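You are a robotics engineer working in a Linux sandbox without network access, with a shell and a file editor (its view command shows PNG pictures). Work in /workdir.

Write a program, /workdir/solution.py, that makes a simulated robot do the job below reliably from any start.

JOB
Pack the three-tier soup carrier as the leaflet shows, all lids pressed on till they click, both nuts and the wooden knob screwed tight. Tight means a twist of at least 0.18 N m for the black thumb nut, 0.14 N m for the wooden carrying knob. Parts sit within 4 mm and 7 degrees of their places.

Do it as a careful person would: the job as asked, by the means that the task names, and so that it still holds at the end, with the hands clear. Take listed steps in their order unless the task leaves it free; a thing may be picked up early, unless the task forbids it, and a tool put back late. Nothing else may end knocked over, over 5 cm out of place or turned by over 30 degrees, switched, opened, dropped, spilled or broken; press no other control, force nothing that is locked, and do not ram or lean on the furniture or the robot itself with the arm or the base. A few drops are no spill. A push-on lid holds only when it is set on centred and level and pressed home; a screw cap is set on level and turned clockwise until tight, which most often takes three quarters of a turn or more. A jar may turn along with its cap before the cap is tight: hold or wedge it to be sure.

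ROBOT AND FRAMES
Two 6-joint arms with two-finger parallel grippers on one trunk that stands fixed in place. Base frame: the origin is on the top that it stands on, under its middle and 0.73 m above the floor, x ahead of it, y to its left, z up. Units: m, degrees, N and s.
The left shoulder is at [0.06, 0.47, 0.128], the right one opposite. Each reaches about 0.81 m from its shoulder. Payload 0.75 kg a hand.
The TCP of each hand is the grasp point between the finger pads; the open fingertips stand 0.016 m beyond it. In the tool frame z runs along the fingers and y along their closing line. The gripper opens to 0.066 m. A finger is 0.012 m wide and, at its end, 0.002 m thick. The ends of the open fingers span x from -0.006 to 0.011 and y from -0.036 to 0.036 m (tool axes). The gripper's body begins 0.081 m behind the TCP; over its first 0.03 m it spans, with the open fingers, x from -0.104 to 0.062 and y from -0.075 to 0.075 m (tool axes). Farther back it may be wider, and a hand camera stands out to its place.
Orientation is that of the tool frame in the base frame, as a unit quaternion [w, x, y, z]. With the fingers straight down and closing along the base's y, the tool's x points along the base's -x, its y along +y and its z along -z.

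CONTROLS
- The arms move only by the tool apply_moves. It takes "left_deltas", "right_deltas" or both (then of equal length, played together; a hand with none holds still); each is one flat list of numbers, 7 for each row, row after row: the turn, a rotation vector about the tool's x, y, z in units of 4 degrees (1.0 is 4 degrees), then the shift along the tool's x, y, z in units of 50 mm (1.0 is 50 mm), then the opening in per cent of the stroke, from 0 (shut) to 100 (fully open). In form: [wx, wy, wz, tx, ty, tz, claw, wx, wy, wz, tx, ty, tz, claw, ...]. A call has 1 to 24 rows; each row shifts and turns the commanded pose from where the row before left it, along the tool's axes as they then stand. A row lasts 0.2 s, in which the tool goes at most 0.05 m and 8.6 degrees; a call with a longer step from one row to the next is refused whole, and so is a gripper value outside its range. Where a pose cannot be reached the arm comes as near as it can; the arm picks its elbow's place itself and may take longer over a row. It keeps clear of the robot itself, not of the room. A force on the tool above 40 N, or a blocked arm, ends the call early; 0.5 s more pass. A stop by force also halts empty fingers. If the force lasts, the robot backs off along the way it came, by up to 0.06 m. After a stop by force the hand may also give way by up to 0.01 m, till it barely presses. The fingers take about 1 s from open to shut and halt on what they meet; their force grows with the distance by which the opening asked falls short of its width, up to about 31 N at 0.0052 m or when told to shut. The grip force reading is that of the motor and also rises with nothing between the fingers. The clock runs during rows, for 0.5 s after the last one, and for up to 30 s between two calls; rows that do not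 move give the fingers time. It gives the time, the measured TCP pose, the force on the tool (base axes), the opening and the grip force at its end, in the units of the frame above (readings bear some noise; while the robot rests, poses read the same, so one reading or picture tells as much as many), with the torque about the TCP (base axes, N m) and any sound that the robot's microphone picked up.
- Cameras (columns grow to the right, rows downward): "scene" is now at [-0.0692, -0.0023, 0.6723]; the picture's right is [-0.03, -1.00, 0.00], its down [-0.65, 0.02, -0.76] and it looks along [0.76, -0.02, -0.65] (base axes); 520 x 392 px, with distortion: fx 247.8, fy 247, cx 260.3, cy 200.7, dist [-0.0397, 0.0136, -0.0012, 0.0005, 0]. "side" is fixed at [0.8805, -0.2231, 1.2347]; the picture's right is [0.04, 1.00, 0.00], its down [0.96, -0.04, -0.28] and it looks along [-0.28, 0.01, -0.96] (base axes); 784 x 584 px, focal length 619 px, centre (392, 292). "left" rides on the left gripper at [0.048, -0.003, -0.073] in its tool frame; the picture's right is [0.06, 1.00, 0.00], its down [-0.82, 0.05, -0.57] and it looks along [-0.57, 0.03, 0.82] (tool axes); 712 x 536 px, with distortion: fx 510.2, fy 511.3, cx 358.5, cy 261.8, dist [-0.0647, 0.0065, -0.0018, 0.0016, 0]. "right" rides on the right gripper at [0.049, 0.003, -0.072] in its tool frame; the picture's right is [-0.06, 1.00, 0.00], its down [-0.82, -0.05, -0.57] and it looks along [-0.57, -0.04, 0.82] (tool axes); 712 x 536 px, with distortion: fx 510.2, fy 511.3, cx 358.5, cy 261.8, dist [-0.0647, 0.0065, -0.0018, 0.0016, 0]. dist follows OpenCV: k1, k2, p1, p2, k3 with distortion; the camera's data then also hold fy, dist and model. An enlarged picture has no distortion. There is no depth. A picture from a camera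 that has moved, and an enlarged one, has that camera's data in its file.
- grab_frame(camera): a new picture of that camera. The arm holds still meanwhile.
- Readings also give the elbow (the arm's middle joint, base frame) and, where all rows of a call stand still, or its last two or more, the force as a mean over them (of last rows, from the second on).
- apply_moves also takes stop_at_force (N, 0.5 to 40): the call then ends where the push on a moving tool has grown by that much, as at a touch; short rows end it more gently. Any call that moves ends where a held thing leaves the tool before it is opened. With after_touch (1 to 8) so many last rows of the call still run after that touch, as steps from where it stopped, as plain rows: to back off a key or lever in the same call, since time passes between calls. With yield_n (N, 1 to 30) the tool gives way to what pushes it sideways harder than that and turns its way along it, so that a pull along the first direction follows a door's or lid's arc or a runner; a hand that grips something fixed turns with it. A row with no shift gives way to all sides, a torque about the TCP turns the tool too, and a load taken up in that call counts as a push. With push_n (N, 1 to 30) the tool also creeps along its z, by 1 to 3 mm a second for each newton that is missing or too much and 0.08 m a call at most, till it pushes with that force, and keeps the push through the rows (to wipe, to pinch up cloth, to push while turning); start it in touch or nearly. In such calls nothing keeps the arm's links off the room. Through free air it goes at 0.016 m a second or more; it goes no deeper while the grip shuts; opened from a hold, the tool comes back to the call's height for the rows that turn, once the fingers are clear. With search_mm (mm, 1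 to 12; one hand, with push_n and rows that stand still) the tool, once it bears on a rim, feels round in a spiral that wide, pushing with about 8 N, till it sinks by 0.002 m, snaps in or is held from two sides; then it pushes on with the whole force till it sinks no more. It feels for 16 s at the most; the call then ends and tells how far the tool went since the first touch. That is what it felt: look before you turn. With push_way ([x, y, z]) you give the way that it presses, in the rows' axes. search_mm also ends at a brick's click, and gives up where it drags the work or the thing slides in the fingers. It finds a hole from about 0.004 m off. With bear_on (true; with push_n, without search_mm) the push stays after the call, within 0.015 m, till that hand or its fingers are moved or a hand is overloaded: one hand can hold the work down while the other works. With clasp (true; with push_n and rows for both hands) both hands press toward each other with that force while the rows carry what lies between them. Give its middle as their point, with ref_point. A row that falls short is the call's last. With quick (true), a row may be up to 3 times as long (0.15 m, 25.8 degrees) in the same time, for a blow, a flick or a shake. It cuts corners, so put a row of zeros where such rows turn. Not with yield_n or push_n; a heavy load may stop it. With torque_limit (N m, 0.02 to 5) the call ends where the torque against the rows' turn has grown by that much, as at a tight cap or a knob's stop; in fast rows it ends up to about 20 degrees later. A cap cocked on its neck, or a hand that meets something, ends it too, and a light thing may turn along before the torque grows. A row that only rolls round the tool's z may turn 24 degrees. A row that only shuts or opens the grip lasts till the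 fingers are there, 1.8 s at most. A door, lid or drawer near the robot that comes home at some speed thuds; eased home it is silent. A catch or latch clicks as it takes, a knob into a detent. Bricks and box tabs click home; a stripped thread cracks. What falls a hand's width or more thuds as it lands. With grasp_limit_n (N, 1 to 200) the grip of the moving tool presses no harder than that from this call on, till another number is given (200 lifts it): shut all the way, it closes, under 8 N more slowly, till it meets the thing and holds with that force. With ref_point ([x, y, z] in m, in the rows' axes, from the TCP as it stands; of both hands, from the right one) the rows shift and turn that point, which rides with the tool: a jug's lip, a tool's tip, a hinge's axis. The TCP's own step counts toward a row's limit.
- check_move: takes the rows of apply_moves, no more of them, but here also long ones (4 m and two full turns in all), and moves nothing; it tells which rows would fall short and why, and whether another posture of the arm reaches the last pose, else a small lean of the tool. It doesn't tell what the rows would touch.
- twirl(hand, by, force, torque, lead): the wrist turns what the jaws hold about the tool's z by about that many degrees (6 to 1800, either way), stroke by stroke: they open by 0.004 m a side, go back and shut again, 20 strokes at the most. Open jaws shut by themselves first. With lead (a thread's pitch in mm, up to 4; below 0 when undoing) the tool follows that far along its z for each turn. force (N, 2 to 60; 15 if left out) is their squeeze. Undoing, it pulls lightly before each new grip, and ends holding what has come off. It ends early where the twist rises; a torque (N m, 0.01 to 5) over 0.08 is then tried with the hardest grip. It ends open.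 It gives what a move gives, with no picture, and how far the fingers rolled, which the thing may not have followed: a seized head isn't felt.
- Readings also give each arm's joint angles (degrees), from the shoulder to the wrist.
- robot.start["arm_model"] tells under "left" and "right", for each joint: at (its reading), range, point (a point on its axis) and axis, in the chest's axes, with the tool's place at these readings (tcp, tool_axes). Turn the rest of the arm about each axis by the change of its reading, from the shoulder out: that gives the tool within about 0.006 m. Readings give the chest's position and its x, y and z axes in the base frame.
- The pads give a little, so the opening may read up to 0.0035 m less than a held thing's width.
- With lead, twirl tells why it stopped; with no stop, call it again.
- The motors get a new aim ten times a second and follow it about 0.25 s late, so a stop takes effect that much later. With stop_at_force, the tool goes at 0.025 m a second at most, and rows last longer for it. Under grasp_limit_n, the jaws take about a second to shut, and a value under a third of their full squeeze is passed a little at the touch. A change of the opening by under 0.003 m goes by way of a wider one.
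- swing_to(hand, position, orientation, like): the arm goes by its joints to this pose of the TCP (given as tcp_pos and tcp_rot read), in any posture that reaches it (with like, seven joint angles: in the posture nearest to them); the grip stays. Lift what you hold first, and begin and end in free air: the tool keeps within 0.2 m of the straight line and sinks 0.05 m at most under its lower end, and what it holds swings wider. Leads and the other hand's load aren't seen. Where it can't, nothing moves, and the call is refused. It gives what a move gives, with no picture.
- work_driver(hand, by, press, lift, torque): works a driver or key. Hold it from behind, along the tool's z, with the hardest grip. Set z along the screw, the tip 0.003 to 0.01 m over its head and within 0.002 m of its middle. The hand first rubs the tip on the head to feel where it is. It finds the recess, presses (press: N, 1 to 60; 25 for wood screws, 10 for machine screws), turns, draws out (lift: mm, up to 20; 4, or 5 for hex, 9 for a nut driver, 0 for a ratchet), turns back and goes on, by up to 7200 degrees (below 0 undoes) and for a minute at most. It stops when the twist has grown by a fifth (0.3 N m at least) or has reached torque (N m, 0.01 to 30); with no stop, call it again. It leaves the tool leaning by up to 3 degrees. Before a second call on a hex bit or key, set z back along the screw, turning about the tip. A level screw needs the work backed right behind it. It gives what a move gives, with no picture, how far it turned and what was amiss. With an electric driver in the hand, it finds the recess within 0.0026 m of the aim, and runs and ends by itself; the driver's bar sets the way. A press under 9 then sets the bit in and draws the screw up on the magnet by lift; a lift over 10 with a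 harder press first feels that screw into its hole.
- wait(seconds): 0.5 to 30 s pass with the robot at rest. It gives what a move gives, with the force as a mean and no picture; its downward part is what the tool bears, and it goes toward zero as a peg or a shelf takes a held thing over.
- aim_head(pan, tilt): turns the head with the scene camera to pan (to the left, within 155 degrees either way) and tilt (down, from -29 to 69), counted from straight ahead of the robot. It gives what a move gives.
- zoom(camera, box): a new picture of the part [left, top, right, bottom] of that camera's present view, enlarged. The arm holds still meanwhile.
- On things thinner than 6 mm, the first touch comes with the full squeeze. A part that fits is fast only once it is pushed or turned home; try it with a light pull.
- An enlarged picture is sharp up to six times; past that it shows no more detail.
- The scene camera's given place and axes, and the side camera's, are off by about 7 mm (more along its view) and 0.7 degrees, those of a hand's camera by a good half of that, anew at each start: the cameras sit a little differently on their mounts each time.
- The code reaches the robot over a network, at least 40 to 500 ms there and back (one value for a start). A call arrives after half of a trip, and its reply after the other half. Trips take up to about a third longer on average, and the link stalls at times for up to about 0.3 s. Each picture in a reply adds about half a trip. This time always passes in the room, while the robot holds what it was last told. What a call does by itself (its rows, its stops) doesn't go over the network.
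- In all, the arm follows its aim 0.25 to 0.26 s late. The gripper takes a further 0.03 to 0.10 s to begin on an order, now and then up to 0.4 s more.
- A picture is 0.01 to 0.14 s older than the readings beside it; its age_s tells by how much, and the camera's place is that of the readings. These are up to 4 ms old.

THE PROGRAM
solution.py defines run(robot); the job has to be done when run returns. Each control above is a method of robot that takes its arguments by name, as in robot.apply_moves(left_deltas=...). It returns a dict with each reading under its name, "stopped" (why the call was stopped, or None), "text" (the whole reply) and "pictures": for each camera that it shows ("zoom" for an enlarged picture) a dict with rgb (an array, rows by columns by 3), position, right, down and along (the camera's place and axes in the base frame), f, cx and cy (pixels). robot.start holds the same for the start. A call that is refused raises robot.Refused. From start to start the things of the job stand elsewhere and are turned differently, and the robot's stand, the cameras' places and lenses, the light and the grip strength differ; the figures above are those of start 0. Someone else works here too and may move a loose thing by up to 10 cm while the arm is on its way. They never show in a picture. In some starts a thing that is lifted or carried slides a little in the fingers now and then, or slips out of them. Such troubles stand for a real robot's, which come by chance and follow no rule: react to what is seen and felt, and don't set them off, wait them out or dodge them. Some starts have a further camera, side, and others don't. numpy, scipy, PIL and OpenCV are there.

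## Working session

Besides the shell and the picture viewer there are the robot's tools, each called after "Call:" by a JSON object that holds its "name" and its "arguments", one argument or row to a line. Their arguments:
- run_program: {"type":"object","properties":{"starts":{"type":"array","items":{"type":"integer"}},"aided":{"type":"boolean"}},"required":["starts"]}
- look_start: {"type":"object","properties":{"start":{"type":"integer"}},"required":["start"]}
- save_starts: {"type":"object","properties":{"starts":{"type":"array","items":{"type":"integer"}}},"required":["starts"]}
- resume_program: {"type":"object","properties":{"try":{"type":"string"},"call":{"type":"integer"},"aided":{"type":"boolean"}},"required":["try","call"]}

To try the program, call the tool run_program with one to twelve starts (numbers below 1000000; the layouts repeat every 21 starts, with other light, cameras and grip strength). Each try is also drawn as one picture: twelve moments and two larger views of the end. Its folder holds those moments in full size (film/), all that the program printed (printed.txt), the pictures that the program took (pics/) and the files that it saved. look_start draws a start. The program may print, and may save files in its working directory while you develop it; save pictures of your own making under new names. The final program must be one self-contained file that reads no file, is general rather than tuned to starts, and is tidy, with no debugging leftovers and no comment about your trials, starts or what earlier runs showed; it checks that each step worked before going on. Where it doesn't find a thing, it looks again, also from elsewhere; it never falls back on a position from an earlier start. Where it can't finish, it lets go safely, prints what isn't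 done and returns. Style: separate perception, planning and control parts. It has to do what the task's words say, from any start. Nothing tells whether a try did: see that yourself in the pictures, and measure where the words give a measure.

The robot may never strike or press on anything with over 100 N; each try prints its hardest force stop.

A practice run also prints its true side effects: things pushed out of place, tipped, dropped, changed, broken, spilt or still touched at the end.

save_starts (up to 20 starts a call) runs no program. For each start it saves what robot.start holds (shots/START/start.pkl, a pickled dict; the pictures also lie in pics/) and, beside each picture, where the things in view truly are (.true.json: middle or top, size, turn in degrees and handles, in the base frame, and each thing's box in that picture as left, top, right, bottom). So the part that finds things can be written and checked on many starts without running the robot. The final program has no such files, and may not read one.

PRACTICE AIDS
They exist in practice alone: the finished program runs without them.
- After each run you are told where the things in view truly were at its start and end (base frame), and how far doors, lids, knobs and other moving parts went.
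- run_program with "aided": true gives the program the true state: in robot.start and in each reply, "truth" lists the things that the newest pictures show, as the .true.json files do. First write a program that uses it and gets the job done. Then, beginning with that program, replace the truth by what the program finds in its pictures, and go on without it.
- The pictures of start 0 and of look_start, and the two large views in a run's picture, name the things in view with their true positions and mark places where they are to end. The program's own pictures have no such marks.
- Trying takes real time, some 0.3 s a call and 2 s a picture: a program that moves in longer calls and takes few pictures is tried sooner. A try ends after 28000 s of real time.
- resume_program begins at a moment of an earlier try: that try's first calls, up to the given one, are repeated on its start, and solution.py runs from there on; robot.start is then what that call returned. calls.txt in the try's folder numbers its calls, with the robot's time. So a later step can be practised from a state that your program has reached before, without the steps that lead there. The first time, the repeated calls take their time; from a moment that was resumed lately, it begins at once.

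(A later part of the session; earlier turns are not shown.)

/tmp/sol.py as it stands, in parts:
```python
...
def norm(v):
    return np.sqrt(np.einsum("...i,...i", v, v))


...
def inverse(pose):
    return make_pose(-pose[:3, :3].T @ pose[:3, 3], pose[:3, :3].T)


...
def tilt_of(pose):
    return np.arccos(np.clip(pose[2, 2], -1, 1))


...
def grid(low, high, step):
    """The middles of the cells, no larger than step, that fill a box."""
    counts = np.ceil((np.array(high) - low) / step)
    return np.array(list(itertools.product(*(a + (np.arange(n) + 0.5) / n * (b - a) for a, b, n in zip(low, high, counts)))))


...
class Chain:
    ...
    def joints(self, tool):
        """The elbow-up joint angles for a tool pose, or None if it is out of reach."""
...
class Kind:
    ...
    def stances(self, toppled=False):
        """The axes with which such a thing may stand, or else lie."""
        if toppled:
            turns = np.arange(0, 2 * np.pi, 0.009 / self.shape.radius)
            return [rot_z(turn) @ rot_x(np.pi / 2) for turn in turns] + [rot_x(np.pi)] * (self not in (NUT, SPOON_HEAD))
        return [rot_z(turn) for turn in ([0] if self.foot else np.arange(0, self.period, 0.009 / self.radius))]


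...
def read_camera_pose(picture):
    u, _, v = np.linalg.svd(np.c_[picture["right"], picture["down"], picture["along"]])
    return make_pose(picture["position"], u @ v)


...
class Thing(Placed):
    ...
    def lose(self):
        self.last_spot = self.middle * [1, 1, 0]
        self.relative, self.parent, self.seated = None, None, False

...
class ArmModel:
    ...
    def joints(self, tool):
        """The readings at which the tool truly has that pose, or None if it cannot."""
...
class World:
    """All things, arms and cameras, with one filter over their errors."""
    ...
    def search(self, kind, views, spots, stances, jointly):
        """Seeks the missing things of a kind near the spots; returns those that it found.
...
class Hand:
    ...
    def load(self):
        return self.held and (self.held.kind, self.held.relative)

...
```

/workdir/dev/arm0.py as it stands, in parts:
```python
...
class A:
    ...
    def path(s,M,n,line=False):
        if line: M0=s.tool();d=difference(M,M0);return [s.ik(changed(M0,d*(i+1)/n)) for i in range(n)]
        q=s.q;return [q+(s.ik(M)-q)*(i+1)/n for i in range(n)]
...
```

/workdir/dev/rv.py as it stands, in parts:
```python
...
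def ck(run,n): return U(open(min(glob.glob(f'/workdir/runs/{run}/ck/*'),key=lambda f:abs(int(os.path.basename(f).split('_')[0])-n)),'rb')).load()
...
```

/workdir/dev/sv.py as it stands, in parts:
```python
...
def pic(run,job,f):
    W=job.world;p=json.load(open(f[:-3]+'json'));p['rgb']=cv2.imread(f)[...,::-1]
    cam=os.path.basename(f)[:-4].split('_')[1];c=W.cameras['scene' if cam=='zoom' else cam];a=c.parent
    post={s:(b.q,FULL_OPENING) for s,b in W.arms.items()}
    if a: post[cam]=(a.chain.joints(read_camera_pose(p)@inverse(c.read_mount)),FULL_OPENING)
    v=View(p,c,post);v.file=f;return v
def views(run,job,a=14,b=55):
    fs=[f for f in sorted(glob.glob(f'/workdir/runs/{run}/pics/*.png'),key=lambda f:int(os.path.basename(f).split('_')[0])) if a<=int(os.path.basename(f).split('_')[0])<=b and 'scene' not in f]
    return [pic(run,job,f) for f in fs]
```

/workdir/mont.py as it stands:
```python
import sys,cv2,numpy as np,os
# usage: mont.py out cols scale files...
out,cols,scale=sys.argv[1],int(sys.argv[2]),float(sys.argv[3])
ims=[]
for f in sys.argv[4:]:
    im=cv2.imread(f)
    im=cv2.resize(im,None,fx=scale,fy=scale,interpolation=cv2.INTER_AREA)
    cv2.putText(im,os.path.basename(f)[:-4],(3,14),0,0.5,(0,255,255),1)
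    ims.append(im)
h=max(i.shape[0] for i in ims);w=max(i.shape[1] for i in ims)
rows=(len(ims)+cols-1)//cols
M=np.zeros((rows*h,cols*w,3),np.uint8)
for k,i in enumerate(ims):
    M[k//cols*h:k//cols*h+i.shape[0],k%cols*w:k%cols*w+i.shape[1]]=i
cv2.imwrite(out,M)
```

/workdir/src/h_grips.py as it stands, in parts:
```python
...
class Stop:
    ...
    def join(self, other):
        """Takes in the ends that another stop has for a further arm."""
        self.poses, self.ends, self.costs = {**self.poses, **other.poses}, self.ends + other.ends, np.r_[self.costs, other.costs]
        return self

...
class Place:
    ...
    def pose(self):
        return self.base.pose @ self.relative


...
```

```bash
cd /workdir && sed -n 1,52p src/b_kinematics.py | grep -v '^\s*$' | sed -n 4,50p; cat > dev/rollst.py <<'E'
import re,glob,sys,numpy as np
for f in sorted(glob.glob('runs/%s_start*/log.txt'%sys.argv[1])):
    out=[];cur=None
    for l in open(f):
        m=re.search(r'MOVE (.*?) (left|right) pitch (\S+).*(SEAT|rest)',l)
        if m:
            cur=[m[2][0]+m[3]] if m[1]=='roll' and m[4]=='SEAT' else None
            if cur: out.append(cur)
        if cur is None: continue
        m=re.search(r'letgo \[(\S+) (\S+) (\S+)\]',l)
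        if m: cur.append('d%.0f'%float(m[3]))
        m=re.search(r'fingers \[(\S+)\]',l)
        if m and len(cur)>1: cur.append('f'+m[1])
        if 'left the tool' in l: cur.append('LEFT')
        m=re.search(r'SEAT roll False \[(\S+) (\S+)',l)
        if m: cur.append('=%.1f'%np.hypot(float(m[1]),float(m[2])))
    print(f[5:16],' | '.join(' '.join(c) for c in out))
E
python dev/rollst.py '03[789]'
```

```text
# -----------------------------------------------------------------------------
UPPER_ARM = np.array([0.05955, 0.0, 0.3])
FOREARM = 0.3
WRIST_TO_TCP = 0.19974
TOOL_AXES = rot_y(np.pi / 2)
JOINT_LOW = np.array([-90, -23, 21, -150, 8, -172]) * DEG
JOINT_HIGH = np.array([90, 68, 168, 150, 121, 172]) * DEG
SHOULDER, WRIST_ROLL = np.eye(6)[[1, 5]]
# The upper arm and the forearm are two rows of balls, side by side, which run together toward the wrist.
LINK_RADIUS = 0.027
BONE_SHARES = np.vstack([np.linspace([1, 0, 0], [0, 1, 0], 14, endpoint=False), np.linspace([0, 1, 0], [0, 0, 1], 15)])
BONE_SPREADS = np.interp(BONE_SHARES[:, 2], [0.2, 0.67], [0.032, 0.012])
CAMERA_IN_TOOL = np.array([0.048, 0.0, -0.073])
CAMERA_PITCH = 35 * DEG
FULL_OPENING = 0.0659
TIP = np.array([0.004, 0.0, 0.0155])
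# Sections through a finger: its z, its span in x, and its span in y from the tip's inner face.
FINGER_SECTIONS = ((15.5, (-1.2, 9.2), (0, 1.8)), (-33, (-19, 18.5), (4.5, 23.5)),
                   (-42, (-24, 28), (5.5, 26)), (-55, (-29, 29), (7, 27)), (-81, (-22, 22), (7, 27)))
def finger_shape(sign):
    corners = [[(x, sign * y, z) for x in xs for y in ys] for z, xs, ys in FINGER_SECTIONS]
    return Shape(Hull(np.vstack(corners[:2])), Hull(np.vstack(corners[1:])))
def slab(outline, half_width):
    return Hull([(x, y, z) for x, z in outline for y in (-half_width, half_width)])
FINGERS = {sign: finger_shape(sign) for sign in (1, -1)}
PALM = Shape(
    Hull([(x * sx, y * sy, z) for x, y, z in ((22, 75, -81), (22, 75, -112), (24, 25, -81), (33, 25, -122))
          for sx in (1, -1) for sy in (1, -1)]),
    slab([(40, -79), (53, -70), (62, -83), (49, -92)], 12),
    slab([(-101.5, -95.7), (-63.5, -113.5), (-73, -134), (-111, -116.5)], 22),
    slab([(-25, -112), (-66, -120), (-73, -140), (-25, -150)], 16),
    box((-32, 32), (-30, 30), (-175, -120)))
def hand_solids(tool, opening):
    """The shapes of a hand, each with its pose."""
    return [(shape, tool @ make_pose([0, sign * opening / 2, 0])) for sign, shape in FINGERS.items()] + [(PALM, tool)]
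class Chain:
037_start36 r-15 | r-15 d12 =0.3 | r-15 d12 =0.5 | r15 d11 =0.9 | r20 d10 =2.2
037_start37 r-15 d12 f31.7 d0 =0.3 | r-15 d11 f32.3 d3 f0.0 =7.2 | r-15 d6 | r20 d10 f30.4 d2 =2.2 | r-15 d12 =0.9 | r20 d11 =0.8
037_start39 r-15 d11 =1.9 | r-15 d12 =1.2 | r15 d11 =0.8 | r20 d10 =0.4
037_start40 r-15 d10 =1.1 | r20 d12 =2.0 | r15 d12 =1.1 | r20 d11 =1.8
037_start44 r-15 d11 =2.3 | r-15 d11 =1.3 | r-15 d12 =2.2 | r-15 d11 =0.4
037_start45 r-15 d12 =0.5 | r-15 d12 =2.0 | r-15 d11 f30.0 d2 =1.1 | r-15 d11 =0.7
037_start47 r-15 d11 f32.4 LEFT d3 =1.1 | r-15 d11 =0.3 | r15 d11 =1.0 | r20 d12 =0.6
037_start48 r-15 d12 f33.0 d2 =0.0 | r-15 d12 f33.6 d3 =0.3 | r-15 d11 =1.1 | r-15 d12 =2.1
037_start52 r15 d17 =0.7 | r20 d11 =1.9 | r10 d22 f0.0 =4.2 | l-20 d10 =1.5 | r-20 d11 f31.7 d1 =3.2 | r-20 d11 =2.4
037_start55 r-15 d11 =0.6 | r-15 d10 =1.1 | r-15 d10 =1.1 | r20 d10 =1.5
037_start59 l-15 d10 =0.2 | l20 d12 =1.6 | l20 d10 =2.1 | l-15 d10 =1.0
037_start77 l20 d12 =2.4 | l20 d10 f29.5 d1 =3.0 | l-20 d12 =1.0 | l-15 d11 =1.0 | l-15 d11 f31.2 d3 =2.5
038_start43 r-15 d12 =2.5 | r-15 d10 f31.0 d2 =1.0 | r-15 d12 =1.4 | r20 d12 =2.1
038_start61 r-20 d12 f33.7 d2 =1.4 | r20 | r-15 d12 =1.2 | r20 d11 =2.2
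039_start46 r-15 d12 =0.4 | r-15 d12 =1.5 | r-15 d10 f32.3 d2 =0.7 | r-15 d10 =3.0 | r20 d11 =1.8
039_start50 r-15 d11 f30.9 d2 =0.5 | r-15 d12 =2.1 | r-15 d12 =1.7 | r20 d11 =1.3
039_start51 r15 d21 =1.2 | r20 d11 =2.3 | r15 d22 f29.5 LEFT d3 f23.2 LEFT d3 =4.8 | r-20 | r15 d-0 | r15 d-1 | r-20
039_start53 r20 d10 =1.2 | r20 d11 =1.2 | r38 d30 =2.0 | r38 d11 =2.0
039_start58 r-15 d10 f33.9 d2 =0.2 | r-15 d12 =0.4 | r-15 d12 =1.6 | r-15 d11 =1.8
039_start64 r-15 d11 =0.6 | r-15 d10 =1.6 | r-15 d11 =1.6 | r20 d12 f29.0 d1 =0.8
039_start65 r-15 d11 =1.7 | r-15 d10 =2.2 | r-15 d11 f33.0 d2 =0.2 | r20 d10 =1.1
039_start69 r-15 d11 f31.8 d2 =1.2 | r-15 d12 =2.0 | r-20 d11 =3.1 | r20 d10 =3.2 | r-15 d10 =2.7 | r-20 d10 =2.4
039_start73 r15 d31 =3.6 | r20 d11 =0.6 | r10 d31 =3.9 | r-20 | r-20 d12 =3.2 | r-20 d10 f34.4 d-0 =0.8
039_start80 l20 d11 =2.7 | l20 d11 =1.2 | l20 d11 =0.1 | l-15 d12 f32.4 d2 =0.3
039_start82 r-15 d11 =0.4 | r-15 d12 =1.9 | r-15 d12 =1.5 | r20 d10 =1.6
039_start98 l20 d12 f27.8 d1 =0.7 | l20 d10 =1.7 | l-15 d12 =1.3 | l-15 d10 =2.1
```

```bash
cd /workdir && cat dev/srch.py; cat dev/sv.py dev/rv.py; W=150 ./lr 039 51 326 400 | grep -E "MOVE|gate|UNAB|FOUND"; ls runs/039_start51/ck; ls runs/039_start51/pics | awk -F_ '$1>=275 && $1<=282'
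```

```text
"""lose each thing of some kinds, search again in the survey views: rank of the true hint, its match, best false match"""
from sv import *
kinds=[getattr(c_parts,k) for k in sys.argv[1].split(',')]
oe=World.examine;L=[]
def ex(self,views,kind,middle,stances):
    r=oe(self,views,kind,middle,stances);L.append(r);return r
World.examine=ex
for run in sys.argv[2:]:
    run=os.path.basename(run)
    try: job=ck(run,0)
    except Exception as e: continue
    W=job.world;V=views(run,job,14,54);out=[];t0=time.time()
    for c in W.cameras.values(): vars(c).setdefault('sums',.01*np.eye(6,7))
    for kind in kinds:
        for t in W.of(kind,*[HOLDER]*(kind is HELD_SPOON)):
            keep=[(u,u.relative,u.kind) for u in W.things];was=t.found and t.pose;t.relative=None;t.kind=kind
            if kind is HELD_SPOON: W.of(SPOON)[0].relative=None
            L.clear();W.observe=W.place=lambda *a:0
            W.search(kind,V,TABLE_SPOTS,kind.stances(was is not False and tilt_of(was)>.7),True)
            if was is False: out.append(f'{kind.name[:5]} NEW '+str([(round(s,2),f1(p[:3,3]/MM)) for s,p in sorted(L,key=rank)[-1:] if s]))
            else:
                ok=[p is not None and norm((p-was)[:3,3])<.012 for s,p in L];near=[p is not None and norm((p-was)[:3,3])<.03 for s,p in L]
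                out.append(f'{kind.name[:5]} #{ok.index(True) if any(ok) else "NONE"} %.2f/%.2f'%(max([0]+[s for (s,p),o in zip(L,ok) if o]),max([0]+[s for (s,p),o in zip(L,near) if not o])))
            for u,r,k in keep: u.relative,u.kind=r,k
    print(run,*out,'%.0fs'%(time.time()-t0),sep=' | ',flush=True)
"""survey views of a run"""
from rv import *
def pic(run,job,f):
    W=job.world;p=json.load(open(f[:-3]+'json'));p['rgb']=cv2.imread(f)[...,::-1]
    cam=os.path.basename(f)[:-4].split('_')[1];c=W.cameras['scene' if cam=='zoom' else cam];a=c.parent
    post={s:(b.q,FULL_OPENING) for s,b in W.arms.items()}
    if a: post[cam]=(a.chain.joints(read_camera_pose(p)@inverse(c.read_mount)),FULL_OPENING)
    v=View(p,c,post);v.file=f;return v
def views(run,job,a=14,b=55):
    fs=[f for f in sorted(glob.glob(f'/workdir/runs/{run}/pics/*.png'),key=lambda f:int(os.path.basename(f).split('_')[0])) if a<=int(os.path.basename(f).split('_')[0])<=b and 'scene' not in f]
    return [pic(run,job,f) for f in fs]
"""rebuild views of a run from ov/ numbers"""
import sys;sys.path.insert(0,'/workdir/dev')
from harness import *
import json
from scipy.optimize import minimize
def ck(run,n): return U(open(min(glob.glob(f'/workdir/runs/{run}/ck/*'),key=lambda f:abs(int(os.path.basename(f).split('_')[0])-n)),'rb')).load()
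_c={}
def view(run,job,n,cam):
    W=job.world;ov=cv2.resize(cv2.imread(f'/workdir/runs/{run}/ov/{n}.jpg'),(64,48),interpolation=cv2.INTER_AREA).astype(float)
    if run not in _c: _c[run]={f:cv2.resize(cv2.imread(f),(64,48),interpolation=cv2.INTER_AREA).astype(float) for f in sorted(glob.glob(f'/workdir/runs/{run}/pics/*.png'))}
    e={f:np.abs(i-ov)[12:36,16:48].mean() for f,i in _c[run].items()};f=max(f for f in e if e[f]<min(e.values())+.15)
    p=json.load(open(f[:-3]+'json'));p['rgb']=cv2.imread(f)[...,::-1];c=W.cameras[cam];a=c.parent
    if a: W.filter.move(a,a.chain.joints(read_camera_pose(p)@inverse(c.read_mount)),FULL_OPENING)
    v=View(p,c,{});W.enter(v);return v
def edge_score(v,shape,pose,things=(),grain=.25*MM):
    k=Kind.__new__(Kind);k.surface=NUT.surface*shape.radius/NUT.shape.radius*1.1
    p=v.__dict__.setdefault('pp',None) or patch_around(v,k,pose,4*MM,grain);v.pp=p
    pts,px,nr,_=p.outline(shape,pose,list(things),2);o,w=p.peaks(px,nr,3)
    return np.sqrt((w*np.exp(-.5*(o/.8)**2)).max(1)).mean()
326 UNABLE the roll is nowhere to be seen ['recover', 'f', 'find_again', 'seek']
326 MOVE roll right pitch 57 at [-5.6 0.0 23.2] cost 2.6/12.4 [681.3 -36.8 -0.1] tilt 0 -> [544.7 -298.5 9.0] rest
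350 MOVE roll right pitch 15 at [-0.1 0.0 24.4] cost 0.1/6.5 [543.6 -298.9 9.0] tilt 0 -> [427.9 -69.6 22.5] SEAT
380 gate False [-0.4 -1.0 3.8 8.6 5.8 0.3]
390 UNABLE the roll is not in the hand as it should be ['grope', 'f', 'pass_gate', 'check_held']
102_286.6_carried.pkl
150_376.8_done.pkl
180_445.9_done.pkl
215_508.9_done.pkl
54_152.2_surveyed.pkl
280_right.json
280_right.png
281_zoom.json
281_zoom.png
282_zoom.json
282_zoom.png
```

```bash
cd /workdir && sed -n 270,284p runs/039_start51/calls.txt | cut -c1-120; awk '$2~/grab_frame|zoom/ || $3~/grab_frame|zoom/ || $4~/grab_frame|zoom/{n++} NR>=274&&NR<=283{print NR,n}' runs/039_start51/calls.txt | tail -10; ls runs/039_start51/pics | head -8
```

```text
270 617.8 s swing_to
271 618.9 s swing_to
272 625.1 s apply_moves
273 628.1 s apply_moves
274 629.5 s apply_moves
275 635.0 s apply_moves
276 639.8 s apply_moves
277 640.3 s grab_frame
278 641.0 s zoom
279 669.5 s apply_moves
280 673.4 s apply_moves
281 673.9 s grab_frame
282 674.6 s zoom
283 702.3 s apply_moves
284 702.8 s grab_frame
274 101
275 101
276 101
277 102
278 103
279 103
280 103
281 104
282 105
283 105
000_left.json
000_left.png
000_right.json
000_right.png
000_scene.json
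000_scene.png
000_side.json
000_side.png
```

```bash
cd /workdir && cat >> dev/sv.py <<'E'
def pic_of(run,call):
    """file of the picture taken in a call"""
    n=sum(1 for l in open(f'/workdir/runs/{run}/calls.txt') if l.split()[0].isdigit() and int(l.split()[0])<=call and l.split()[-1] in('grab_frame','zoom'))
    fs=sorted(glob.glob(f'/workdir/runs/{run}/pics/*.png'),key=lambda f:int(os.path.basename(f).split('_')[0]))
    return [f for f in fs if not os.path.basename(f).startswith('000')][n-1]
E
cat > /tmp/t.py <<'E'
from sv import *
run='039_start51'
for c in (264,267,277,278,281,282): print(c,pic_of(run,c))
E
./py /tmp/t.py; ls runs/039_start51/pics/*.png | wc -l;  grep -cE "grab_frame|zoom" runs/039_start51/calls.txt; python mont.py /tmp/m.png 3 0.6 runs/039_start51/ov/{235,246,267}.jpg runs/039_start51/pics/{102,103,104}_*.png
```

```text
264 /workdir/runs/039_start51/pics/300_right.png
267 /workdir/runs/039_start51/pics/303_right.png
277 /workdir/runs/039_start51/pics/314_right.png
278 /workdir/runs/039_start51/pics/315_zoom.png
281 /workdir/runs/039_start51/pics/318_left.png
282 /workdir/runs/039_start51/pics/320_zoom.png
241
237[ WARN:0@0.025] global loadsave.cpp:275 findDecoder imread_('runs/039_start51/pics/102_*.png'): can't open/read file: check file path/integrity
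Traceback (most recent call last):
  File "/workdir/mont.py", line 7, in <module>
    im=cv2.resize(im,None,fx=scale,fy=scale,interpolation=cv2.INTER_AREA)
cv2.error: OpenCV(4.12.0) /io/opencv/modules/imgproc/src/resize.cpp:4208: error: (-215:Assertion failed) !ssize.empty() in function 'resize'
```

View /tmp/m.png

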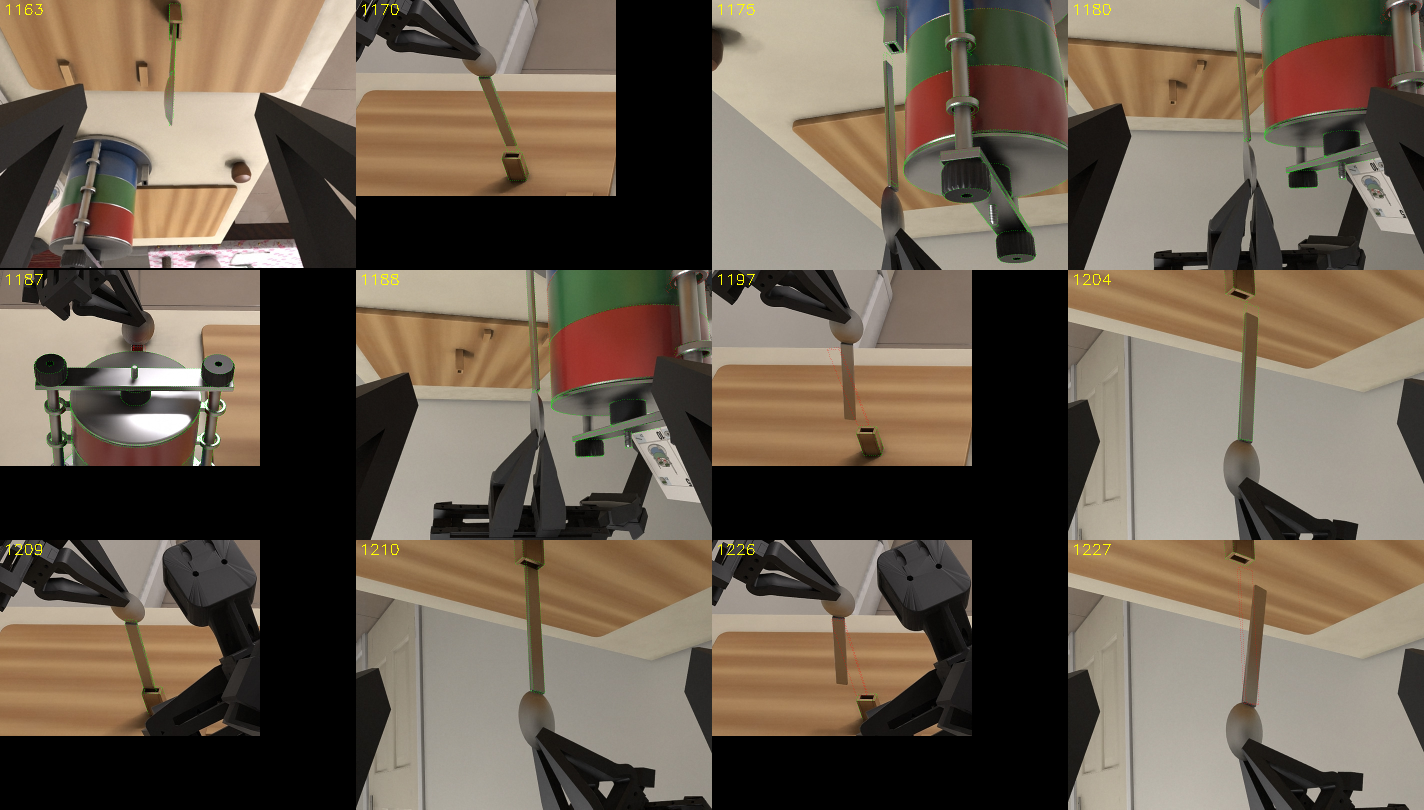

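```bash
cd /workdir && python mont.py /tmp/m.png 3 0.55 runs/039_start51/ov/{235,246,267}.jpg runs/039_start51/pics/{314,315,318}_*.png; cat > /tmp/t.py <<'E'
from sv import *
run='039_start51'
job=ck(run,215);W=job.world
V=[pic(run,job,pic_of(run,c)) for c in (277,278,281,282)]
t=min(W.of(ROLL),key=lambda t:norm(t.pose[:2,3]-[.545,-.329]));t.lose()
oe=World.examine
def ex(self,views,kind,middle,stances):
    r=oe(self,views,kind,middle,stances);print(len(stances),views[0].camera.name,f1(middle/MM),'%.2f'%r[0],r[1] is not None and (f1(r[1][:3,3]/MM),round(tilt_of(r[1])/DEG)));return r
World.examine=ex
oh=World.has_room
def hr(s,k,m):
    r=oh(s,k,m)
    if not r and norm(m[:2]-[.431,-.072])<.012: print('no room',f1(m/MM))
    return r
World.has_room=hr
spots=np.array([.434,-.075])+grid([-1.5]*2,[1.5]*2,1)*SEARCH_CELL
print(W.search(ROLL,V,spots,ROLL.stances(),True))
E
./py /tmp/t.py
```

```text
1 right [433.7 -63.9 19.5] 0.42 ('[431.0 -66.7 12.2]', 2)
23 right [431.1 -67.2 27.2] 0.25 ('[430.4 -79.7 25.0]', 90)
1 left [431.4 -65.7 26.5] 0.42 ('[431.0 -66.6 12.2]', 3)
23 left [431.1 -67.2 27.2] 0.21 ('[431.8 -79.6 25.5]', 92)
1 right [377.9 -148.6 19.5] 0.14 ('[379.3 -143.9 10.3]', 4)
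1 left [435.5 -47.1 46.9] 0.42 ('[431.2 -66.6 12.2]', 2)
23 left [431.1 -67.1 27.2] 0.21 ('[432.0 -79.6 25.6]', 93)
1 right [421.8 -68.8 46.9] 0.41 ('[430.7 -66.4 12.2]', 3)
23 right [431.2 -67.2 27.2] 0.27 ('[420.7 -74.5 24.2]', 88)
1 scene [372.7 -141.4 19.5] 0.10 ('[370.3 -139.1 9.3]', 3)
1 left [439.5 -26.9 68.5] 0.41 ('[431.2 -66.5 12.3]', 3)
23 left [431.1 -67.2 27.2] 0.21 ('[428.7 -79.4 24.7]', 89)
1 scene [416.0 -69.2 46.9] 0.40 ('[431.1 -67.1 12.2]', 0)
23 scene [431.1 -67.1 27.2] 0.26 ('[421.3 -74.7 24.3]', 88)
1 scene [614.2 -144.0 19.5] 0.19 ('[610.2 -143.2 9.7]', 1)
1 scene [571.6 -137.0 19.5] 0.20 ('[569.2 -144.0 6.7]', 1)
1 left [600.1 -309.3 19.5] 0.10 ('[600.9 -303.7 9.0]', 0)
1 left [383.3 -152.7 19.5] 0.21 ('[385.3 -145.2 3.2]', 6)
1 scene [571.6 -137.0 19.5] 0.20 ('[569.2 -144.0 6.7]', 1)
[]
```

View /tmp/m.png

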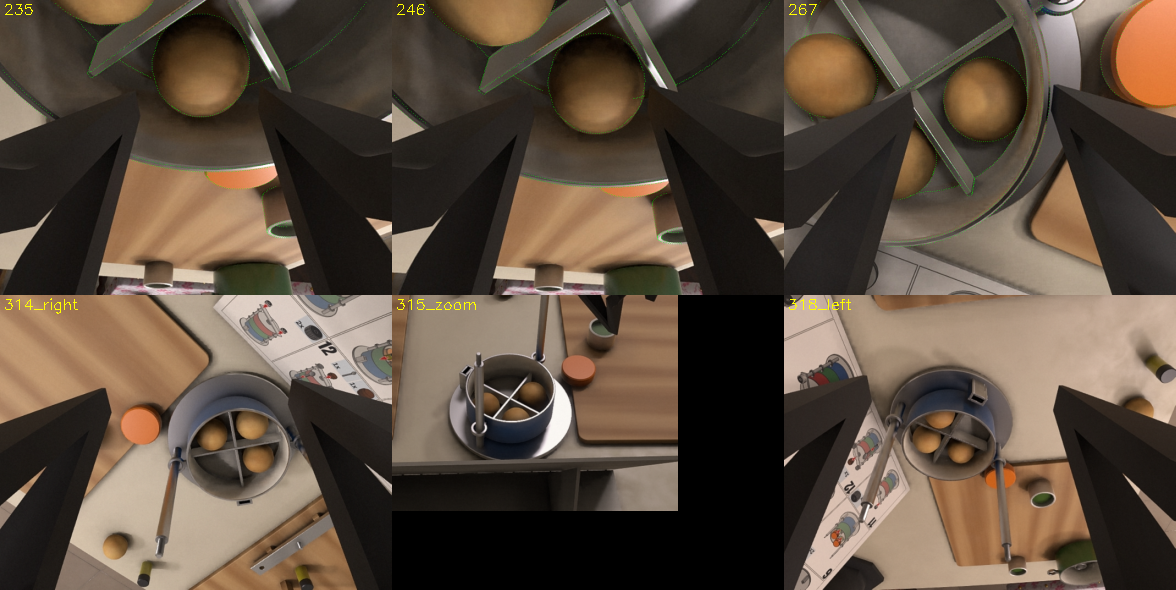

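```bash
cd /workdir && for r in 036_start31 037_start48 039_start69; do echo == $r; awk '/MOVE spoon/{m++} m' runs/$r/log.txt | grep -v "left spoon BAD q0.00" | sed -E "s/ [0-9]+s +/ /; s/; the commanded.*//" | cut -c1-130 | awk '{print} /UNABLE/{exit}' | tail -7; done; sed -n '/^class Fit/,/^def best_turn/p' src/d_vision.py
```

```text
== 036_start31
1256 see scene spoon ok q0.71 v1.00 s3.2 [3.7 -2.6 -4.7 -1.6 3.1 5.5] +1
1257 see right spoon BAD q0.38 v0.37 s1.7 [0.0 -1.0 1.2 0.1 -1.0 -1.6] +0
1259 TEXT apply_moves ['the left upper arm leant on something, up to 15 N']
1261 see scene spoon BAD q0.31 v1.00 s3.2 [0.6 3.2 -2.0 -2.6 0.7 0.4] +4 nut q0.30 v1.00 s1 yoke q0.50 v0.50 s1
1262 see right spoon ok q0.61 v1.00 s3.0 [4.5 5.4 -1.9 -1.1 -3.0 -4.8] +6 yoke q0.48 v0.64 s2
1263 TEXT apply_moves ['the left upper arm leant on something, up to 41 N', 'hardest press of base, trunk or arm so far: 44 N', 's
1263 UNABLE stopped in row 5 (left hand): the force on the tool passed its limit at 40 N (the readings are from after the stop)
== 037_start48
1102 see left spoon ok q0.60 v0.75 s2.8 [0.9 1.8 1.7 -0.1 -1.2 0.2] +2
1106 settle 1 [-0.8 -0.3 -1.7] -> [-0.0 0.2 -0.4]
1107 fingers [4.8]
1110 see scene spoon ok q0.62 v1.00 s3.0 [4.1 -1.9 -5.2 -2.0 2.5 -4.1] +2
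1111 see right spoon BAD q0.36 v0.58 s2.2 [1.8 0.6 -0.7 0.1 -1.0 -0.8] +1
1112 TEXT apply_moves ['heard: thud', 'stopped in row 21 (left hand): the held thing left the tool
1112 UNABLE stopped in row 21 (left hand): the held thing left the tool
== 039_start69
1182 fingers [4.9]
1185 see scene spoon ok q0.61 v1.00 s2.4 [1.2 -1.7 -3.9 -1.5 2.5 2.4] +2
1186 see right spoon ok q0.70 v0.58 s2.7 [4.9 -0.6 -0.2 -0.6 -3.8 -2.2] +0
1191 see scene spoon faint q0.37 v1.00 s2.7 [-1.8 3.4 0.9 -2.9 -1.4 1.3] +5 nut q0.43 v0.72 s1
1192 see right spoon BAD q0.54 v1.00 s5.8 [1.1 7.5 -6.6 0.3 2.5 -2.8] +6 yoke q0.46 v0.63 s2
1193 TEXT apply_moves ['the left upper arm leant on something, up to 43 N', 'hardest press of base, trunk or arm so far: 42 N', 's
1193 UNABLE stopped in row 10 (left hand): the arm was blocked (upper arm on something outside)
class Fit:
    """The pose near a given one at which a thing's edges best match some views.

    quality tells how much of the visible outline lies on edges, seen how much of it is visible.
    """

    def __init__(self, views, kind, pose, prior, things, finest=FINEST_GRAIN):
        self.quality = self.seen = self.surprise = 0.0
        middle = apply(pose, kind.shape.middle)
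        self.kind, self.things = kind, {view: in_the_way(view, things, middle, kind.shape.radius + 0.02) for view in views}
        self.change, spread = rough_shift(views[0], kind, pose, prior, self.things[views[0]])
        stiffness = np.linalg.inv(prior)
        scatter = SCATTER @ np.linalg.cholesky(spread).T
        doubt = np.sqrt(np.trace(spread[:3, :3]) / 3) + np.sqrt(np.trace(spread[3:5, 3:5]) / 4) * kind.shape.radius
        finest = max(finest, kind.shape.radius / 300)
        for grain, reach, spacing, steps, widths in (
                (max(min(doubt / 3, kind.shape.radius / 25, 1.2 * MM), finest), 9, 5, scatter, (3, 2.4, 1.9, 1.5, 1.2, 1, 1)),
                (finest, 4, 4, scatter[:1], (1.6, 1.2, 1.0, 0.85, 0.7, 0.7))):
            self.pose = changed(pose, self.change)
            self.patches = [patch for view in views if (patch := patch_around(view, kind, self.pose, 2 * MM, grain))]
            edges = self.measure(reach, spacing)
            if len(edges[0]) < 10:
                self.quality = self.seen = 0.0
                return
            step, self.information, self.quality = descend(edges, stiffness, self.change, steps, widths)
            self.change = self.change + step
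        self.pose = changed(pose, self.change)
        self.surprise = np.sqrt(self.change @ stiffness @ self.change)

    @property
    def good(self):
        return self.quality > GOOD_FIT and self.seen > 0.15 and self.surprise < 5

    @property
    def passable(self):
        """A faint outline will do, if most of it is seen and it lies about where it was expected."""
        needed = FAINT_FIT + 0.2 * max(1 - self.seen, 0) + 0.012 * norm(self.change[:3]) / MM
        return self.good or self.quality > needed and self.seen > 0.3 and self.surprise < 3.2

    @property
    def absent(self):
        return self.quality < GOOD_FIT / 2 and self.seen > 0.6

    def weaken(self, prior, noise):
        """Makes the result what it would be if the measurement had this further noise."""
        stiffness, kept = np.linalg.inv(prior), np.linalg.inv(np.eye(6) + self.information @ noise)
        pull, self.information = kept @ (self.information + stiffness) @ self.change, kept @ self.information
        self.change = np.linalg.solve(self.information + stiffness, pull)

    def measure(self, reach, spacing):
        """For each outline point, how it moves across its edge with the pose, and the edges near it."""
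        rows, self.seen = [(np.zeros((0, 6)), np.zeros((0, 4)), np.zeros((0, 4)))], 0.0
        for patch in self.patches:
            points, pixels, normals, share = patch.outline(self.kind.shape, self.pose, self.things[patch.view], spacing)
            if len(points):
                pull = np.c_[normals * patch.f, -np.sum(normals * (pixels - patch.centre), 1)]
                pull = pull @ patch.pose[:3, :3].T / patch.depth(points)[:, None]
                rows.append((np.c_[pull, np.cross(points - self.pose[:3, 3], pull)], *patch.peaks(pixels, normals, reach)))
                self.seen += share
        return [np.vstack(column) for column in zip(*rows)]

    def colour(self):
        """How well the thing's colours agree with the views at the fitted pose."""
        return np.mean([patch.sweep_colours(self.kind, self.pose, self.things[patch.view], 0)[0, 0]
                        for patch in self.patches] or [0.0])


def align(view, things):
    """The camera pose, turned by up to some degrees, at which the things best match the view."""
    patch = view.whole(0.35)
    best = (0.0, view.pose)
    for roll in np.arange(-8, 8.1, 1.0) * DEG:
        patch.pose = view.pose @ make_pose(axes=rot_z(roll))
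        pixels, normals = (np.vstack(column) for column in zip(
            *(patch.outline(shape, pose, [], 4)[1:3] for shape, pose in things)))
        if len(pixels) > 40:
            score, shift = top_shift(patch.sweep_edges(pixels, normals, int(0.2 * patch.f)))
            middle = pixels.mean(0)
            turn = np.cross(unit(patch.ray(middle + shift)), unit(patch.ray(middle)))
            best = max(best, (score, changed(patch.pose, np.r_[0, 0, 0, turn])), key=rank)
    return best


def best_turn(view, kind, pose):
```

```bash
cd /workdir && grep -c "leant" runs/03[4-9]_start*/log.txt | grep -v ":0"; W=220 ./lr 039 69 1176 1200 | grep -v "left spoon BAD q0.00"; grep STATION runs/039_start69/log.txt; cat src/g_paths.py | sed -n 1,110p; cd runs/039_start69; python ../../mont.py /tmp/m.png 2 0.8 ov/1191.jpg ov/1192.jpg
```

```text
runs/034_start25/log.txt:1
runs/034_start33/log.txt:5
runs/036_start27/log.txt:20
runs/036_start31/log.txt:17
runs/039_start69/log.txt:4
1177 see left spoon ok q0.56 v0.80 s2.5 [0.7 1.8 1.6 -0.1 -1.0 0.1] +2
1181 settle 1 [0.1 0.9 1.7] -> [0.3 0.7 -0.0]
1182 fingers [4.9]
1185 see scene spoon ok q0.61 v1.00 s2.4 [1.2 -1.7 -3.9 -1.5 2.5 2.4] +2
1186 see right spoon ok q0.70 v0.58 s2.7 [4.9 -0.6 -0.2 -0.6 -3.8 -2.2] +0
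1191 see scene spoon faint q0.37 v1.00 s2.7 [-1.8 3.4 0.9 -2.9 -1.4 1.3] +5 nut q0.43 v0.72 s1
1192 see right spoon BAD q0.54 v1.00 s5.8 [1.1 7.5 -6.6 0.3 2.5 -2.8] +6 yoke q0.46 v0.63 s2
1193 TEXT apply_moves ['the left upper arm leant on something, up to 43 N', 'hardest press of base, trunk or arm so far: 42 N', 'stopped in row 10 (left hand): the arm was blocked (upper arm on something outside)
1193 UNABLE stopped in row 10 (left hand): the arm was blocked (upper arm on something outside)
1194 TEXT apply_moves ['the left upper arm leant on something, up to 27 N', 'hardest press of base, trunk or arm so far: 42 N']
1194 fingers [4.6]
1195 TEXT swing_to ['the left upper arm leant on something, up to 22 N', 'hardest press of base, trunk or arm so far: 42 N']
1196 TEXT apply_moves ['the left upper arm leant on something, up to 14 N', 'hardest press of base, trunk or arm so far: 42 N']
1197 TEXT apply_moves ['hardest press of base, trunk or arm so far: 42 N']
1198 TEXT apply_moves ['hardest press of base, trunk or arm so far: 42 N']
1200 see scene spoon ok q0.66 v1.00 s2.9 [3.2 0.9 -7.4 3.6 0.6 1.4] +2
78 224s STATION [370.3 -31.3] -34 max trouble 3.0
from f_world import *

# =============================================================================
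# Planning: clearance and paths
# =============================================================================

FAR = 0.02
TRAVEL_MARGIN = 0.018
WALL_BEYOND_BOARDS, NEAREST_WALL = 0.66, 0.62
CHANCE = np.random.default_rng(0)
FINGER_CORNERS = np.vstack([solid.corners for solid in FINGERS[1].solids])
PALM_CORNERS = np.vstack([solid.corners for solid in PALM.solids])
HAND_SKINS = {shape: shape.surface(8 * MM, 15 * MM) for shape in (*FINGERS.values(), PALM)}
LINK_SKIN = unit(grid([-1] * 3, [1] * 3, 0.5)) * LINK_RADIUS
ARM_BASE_SKIN = Lathe([(0, -128), (105, -128), (105, -108), (70, -108), (70, -40), (50, 25), (0, 25)]).surface(0.015, 0.015)


class Unable(Exception):
    """A step cannot be done as it was meant to be."""


class Room:
    """What one arm has to keep clear of: the things as they stand now, and any further points."""

    def __init__(self, world, arm, but=None, with_other_arm=True, further=()):
        self.arm = arm
        points = [apply(thing.pose, thing.kind.skin) for thing in world.known()
                  if thing is not but and thing.kind is not BOARD and not thing.rides_on(arm)]
        points += [*further, *(other.chain.shoulder + ARM_BASE_SKIN for other in world.arms.values())]
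        for other in (other for other in world.arms.values() if with_other_arm and other is not arm):
            points += [apply(pose, HAND_SKINS[shape]) for shape, pose in hand_solids(other.pose, other.opening)]
            points += [bone + LINK_SKIN for bone in other.bones(other.q)]
        self.points = np.vstack(points)
        self.columns = np.array(self.points.T, np.float32, order="C")
        self.tree = cKDTree(self.points, balanced_tree=False)
        self.boards = [inverse(board.pose) for board in world.of(BOARD) if board.found]
        self.wall = NEAREST_WALL
        if len(self.boards) == BOARD.count:
            self.wall = max(self.wall, np.mean([board.pose[1, 3] for board in world.of(BOARD)]) + WALL_BEYOND_BOARDS)

    def above_ground(self, points):
        """The distance of each point from the table, the boards and the wall on the left."""
        gaps = np.minimum(points[:, 2], self.wall - points[:, 1])
        for board in self.boards if gaps.min() < FAR + BOARD_TOP else ():
            gaps = np.minimum(gaps, BOARD.shape.solids[0].distance(apply(board, points)))
        return gaps

    def around_hand(self, tool, opening):
        """The clearances of the fingers from things, of the fingers from the ground, and of the palm."""
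        back = inverse(tool).astype(np.float32)
        x, y, z = back[:3, :3] @ self.columns + back[:3, 3:]
        near = np.flatnonzero((np.abs(x + 0.025) < 0.107) & (np.abs(y) < 0.095) & (np.abs(z + 0.08) < 0.116))
        x, y, z = x[near], np.abs(y[near]), z[near]
        corners = FINGER_CORNERS + [0, opening / 2, 0]
        ground = self.above_ground(apply(tool, np.vstack([corners, corners * [1, -1, 1], PALM_CORNERS])))
        return (FINGERS[1].distance(np.array([x, y - opening / 2, z]).T, FAR), ground[:2 * len(corners)].min(),
                min(PALM.distance(np.array([x, y, z]).T, FAR), ground[2 * len(corners):].min()))

    def around_links(self, q):
        bones = self.arm.bones(q)[16:]
        gaps = self.tree.query(bones, distance_upper_bound=FAR + LINK_RADIUS)[0]
        return min(gaps.min(), self.wall - bones[:, 1].max() - 0.012) - LINK_RADIUS

    def clearance(self, q, opening, load):
        """The clearance of the whole arm; load is None, or the kind of a held thing with its pose in the tool frame."""
        tool = self.arm.tool(q)
        least = min(*self.around_hand(tool, opening), self.around_links(q))
        if load:
            points = apply(tool @ load[1], load[0].surface[::2])
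            least = min(least, self.tree.query(points, distance_upper_bound=FAR)[0].min(), self.above_ground(points).min())
        return least


def wrist_of(tool):
    return tool[:3, 3] - WRIST_TO_TCP * tool[:3, 2]


def posture_for(arm, tool):
    if (q := arm.nearest_joints(tool)) is None:
        raise Unable("the place is out of reach")
    return q


def follow(arm, tools):
    """The joint path through a row of tool poses, or None if the arm cannot follow them."""
    path = []
    for tool in tools:
        q = arm.nearest_joints(tool)
        if q is None or path and np.abs(q - path[-1]).max() > 30 * DEG:
            return None
        path.append(q)


def line(arm, end):
    """The joint path that takes the tool straight to a pose, or None."""
    change = difference(end, arm.pose)
    count = int(norm(change[:3]) / 0.01 + norm(change[3:]) / (5 * DEG)) + 2
    path = follow(arm, (changed(arm.pose, change * share) for share in np.linspace(0, 1, count)[1:]))
    return None if path is None else np.vstack([arm.q, path])


def clearing_rise(room, load):
    """How far the hand has to go straight up to be clear of everything."""
    for rise in np.arange(0, 0.2, 0.01):
        q = room.arm.nearest_joints(shifted(room.arm.pose, rise * UP))
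        if q is not None and room.clearance(q, room.arm.opening, load) > TRAVEL_MARGIN / 2:
            break
    return rise
```

View /tmp/m.png

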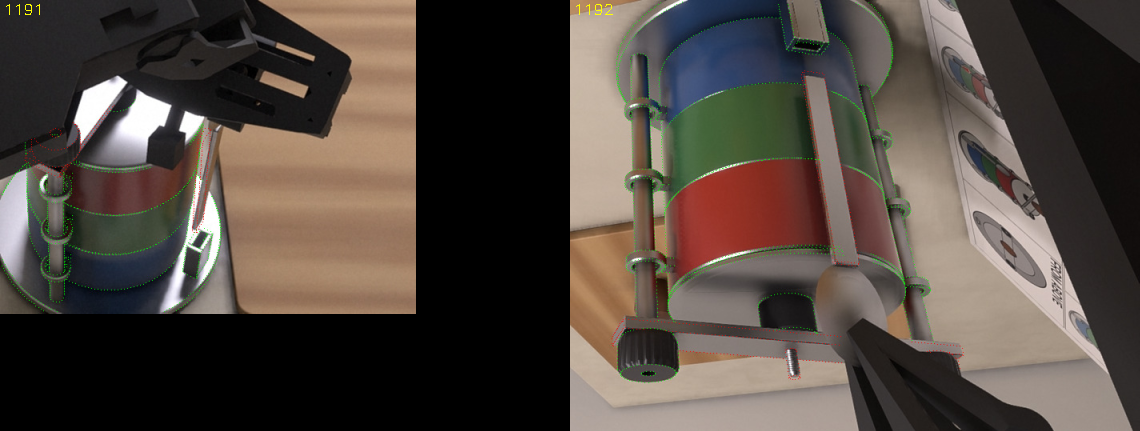

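```bash
cd /workdir && cat > /tmp/t.py <<'E'
from sv import *
allq=[]
for d in sorted(glob.glob('/workdir/runs/03[4-9]_start*')):
    run=os.path.basename(d)
    try: job=ck(run,0)
    except Exception: continue
    W=job.world;c=W.cameras['left'];a=c.parent
    calls=[int(l.split()[0]) for l in open(d+'/calls.txt') if l.split()[0].isdigit() and l.split()[-1] in('grab_frame','zoom')]
    fs=sorted(glob.glob(d+'/pics/*.json'),key=lambda f:int(os.path.basename(f).split('_')[0]));fs=[f for f in fs if not os.path.basename(f).startswith('000') and 'true' not in f]
    le=[int(l.split()[0]) for l in open(d+'/log.txt') if 'leant' in l]
    Q=[]
    for n,f in zip(calls,fs):
        if 'left' in f:
            q=a.chain.joints(read_camera_pose(json.load(open(f)))@inverse(c.read_mount))
            if q is not None: Q.append((n,*q/DEG))
    if not Q: print(run,'no pics');continue
    Q=np.array(Q);wall=np.mean([b.pose[1,3] for b in W.of(BOARD) if b.found])
    i=Q[:,1].argmin();j=(Q[:,2]-Q[:,1]).argmax()
    print(run,int(run[9:])%21,'boards y %.0f'%(wall/MM),'sh',f1(a.chain.shoulder/MM),'min waist',f1(Q[i,1:4]),'max',f1(Q[j,1:4]),*[f'LEANT {n} '+f1(Q[np.abs(Q[:,0]-n).argmin(),:4]) for n in le[:1]+le[-1:]])
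E
./py /tmp/t.py
```

```text
034_start21 0 boards y -40 sh [59.9 469.9 127.9] min waist [-86.4 19.4 55.0] max [-86.4 19.4 55.0]
034_start22 1 boards y -59 sh [60.0 469.9 128.0] min waist [-66.3 31.9 33.0] max [-57.8 47.8 33.9]
034_start24 3 boards y -53 sh [59.9 470.0 128.1] min waist [-66.5 21.3 65.3] max [-60.7 36.8 48.4]
034_start25 4 boards y -63 sh [59.9 469.9 127.9] min waist [-80.2 16.8 68.0] max [-72.0 36.3 50.5] LEANT 651 [646.0 -62.0 24.7 83.8] LEANT 651 [646.0 -62.0 24.7 83.8]
034_start26 5 boards y 3 sh [59.9 470.1 128.0] min waist [-72.6 31.2 34.4] max [-72.6 31.2 34.4]
034_start33 12 boards y -53 sh [59.9 469.9 127.9] min waist [-77.4 27.7 51.6] max [-57.9 51.7 21.7] LEANT 696 [704.0 -2.4 13.6 110.8] LEANT 794 [792.0 6.3 25.4 74.4]
034_start34 13 boards y -56 sh [60.1 470.0 128.0] min waist [-64.2 25.6 54.9] max [-59.5 50.0 29.0]
034_start35 14 boards y 41 sh [59.9 470.0 128.0] min waist [-57.5 32.2 81.8] max [-57.5 32.2 81.8]
036_start23 2 boards y -4 sh [59.9 470.1 127.9] min waist [-67.8 27.1 41.2] max [-46.7 58.8 13.6]
036_start27 6 boards y 6 sh [60.1 470.2 127.8] min waist [-73.0 48.3 25.8] max [-73.0 48.3 24.5] LEANT 1164 [1161.0 -70.2 41.1 39.6] LEANT 1189 [1191.0 -20.9 8.5 90.5]
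036_start28 7 boards y -51 sh [60.0 470.0 128.1] min waist [-71.6 34.4 37.3] max [-67.9 43.1 37.3]
036_start29 8 boards y -55 sh [59.9 470.0 128.0] min waist [-75.0 -2.7 143.5] max [-56.7 52.2 25.1]
036_start30 9 boards y -2 sh [60.0 470.1 127.9] min waist [-56.6 40.6 40.9] max [-35.8 63.7 34.0]
036_start31 10 boards y -51 sh [60.1 470.1 128.1] min waist [-65.2 45.2 27.1] max [-65.2 45.2 27.1] LEANT 65 [34.0 -34.1 -8.9 95.3] LEANT 1339 [1324.0 -64.0 45.2 30.8]
036_start32 11 boards y 28 sh [59.9 470.0 128.0] min waist [-69.8 32.2 33.5] max [-69.8 32.2 33.5]
036_start38 17 boards y 56 sh [59.9 469.9 128.1] min waist [-68.2 19.4 59.7] max [-49.3 50.8 56.0]
036_start41 20 boards y -10 sh [60.1 470.2 128.1] min waist [-66.4 34.0 33.8] max [-66.2 44.8 29.5]
036_start42 0 boards y -41 sh [59.9 470.0 127.9] min waist [-98.0 21.4 38.1] max [-98.0 21.4 38.1]
036_start54 12 boards y -55 sh [60.1 469.9 127.9] min waist [-77.2 27.8 52.2] max [-58.4 52.1 28.3]
036_start56 14 boards y 49 sh [60.0 469.9 128.1] min waist [-100.0 48.1 24.4] max [-100.0 48.1 24.4]
037_start36 15 boards y -52 sh [60.2 470.1 128.0] min waist [-66.4 22.3 49.8] max [-47.1 58.6 32.3]
037_start37 16 boards y 6 sh [60.1 470.0 128.0] min waist [-69.1 14.5 67.9] max [-62.9 31.7 48.1]
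037_start39 18 boards y -4 sh [60.0 470.0 128.0] min waist [-69.1 16.4 58.8] max [-63.7 39.4 35.3]
037_start40 19 boards y -7 sh [59.9 470.1 128.0] min waist [-69.7 29.3 39.4] max [-60.1 43.1 41.8]
037_start44 2 boards y 1 sh [60.0 470.0 127.9] min waist [-67.8 27.1 40.5] max [-56.1 46.8 40.4]
037_start45 3 boards y -52 sh [59.8 470.1 128.0] min waist [-66.7 21.8 64.5] max [-56.9 41.4 34.2]
037_start47 5 boards y -1 sh [60.0 470.2 128.1] min waist [-65.7 13.4 63.4] max [-60.8 35.1 45.6]
037_start48 6 boards y 6 sh [60.0 470.0 128.1] min waist [-67.0 34.1 28.5] max [-52.3 54.6 20.6]
037_start52 10 boards y -49 sh [60.1 470.0 127.9] min waist [-61.8 14.8 68.5] max [-51.1 55.1 13.9]
037_start55 13 boards y -58 sh [59.9 470.0 128.1] min waist [-67.6 15.3 74.0] max [-67.2 45.5 31.0]
037_start59 17 boards y 60 sh [60.2 469.9 128.1] min waist [-68.2 18.4 67.4] max [-40.7 53.1 41.3]
037_start77 14 boards y 45 sh [60.0 470.1 128.1] min waist [-59.5 -3.8 90.9] max [-53.7 40.2 65.5]
038_start43 1 boards y -54 sh [60.1 470.0 128.0] min waist [-66.6 31.3 34.4] max [-43.6 60.2 44.4]
038_start61 19 boards y 4 sh [60.1 469.9 127.9] min waist [-69.2 14.8 61.8] max [-63.4 36.5 43.5]
039_start46 4 boards y -60 sh [60.1 470.0 127.9] min waist [-72.7 16.9 71.6] max [-69.3 44.1 32.5]
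039_start50 8 boards y -56 sh [60.0 470.0 128.1] min waist [-82.1 38.0 33.6] max [-82.1 38.0 33.6]
039_start51 9 boards y -1 sh [60.0 469.9 128.0] min waist [-66.3 25.6 44.7] max [-66.3 25.6 44.7]
039_start53 11 boards y 31 sh [60.0 470.1 127.9] min waist [-61.8 35.7 54.2] max [-61.3 37.3 58.9]
039_start58 16 boards y 7 sh [59.9 469.9 127.9] min waist [-65.1 28.6 37.3] max [-62.7 32.0 47.3]
039_start64 1 boards y -58 sh [59.8 469.8 128.1] min waist [-66.6 33.9 30.5] max [-43.9 60.1 46.9]
039_start65 2 boards y -3 sh [60.0 470.1 128.0] min waist [-68.0 28.5 38.9] max [-56.2 47.5 39.2]
039_start69 6 boards y 10 sh [60.0 470.0 127.9] min waist [-79.4 20.5 66.2] max [-72.6 41.8 38.1] LEANT 1193 [1190.0 -71.3 41.1 38.6] LEANT 1196 [1199.0 -17.3 14.2 82.7]
039_start73 10 boards y -50 sh [60.0 470.0 128.0] min waist [-60.1 25.8 44.0] max [-52.1 45.6 43.6]
039_start80 17 boards y 59 sh [59.9 470.1 128.0] min waist [-71.8 13.9 71.0] max [-40.6 52.8 42.1]
039_start82 19 boards y -1 sh [60.0 470.1 127.9] min waist [-68.7 14.1 62.9] max [-58.7 46.1 34.4]
039_start98 14 boards y 45 sh [60.0 470.0 128.0] min waist [-59.9 27.9 56.6] max [-40.3 52.8 41.9]
```

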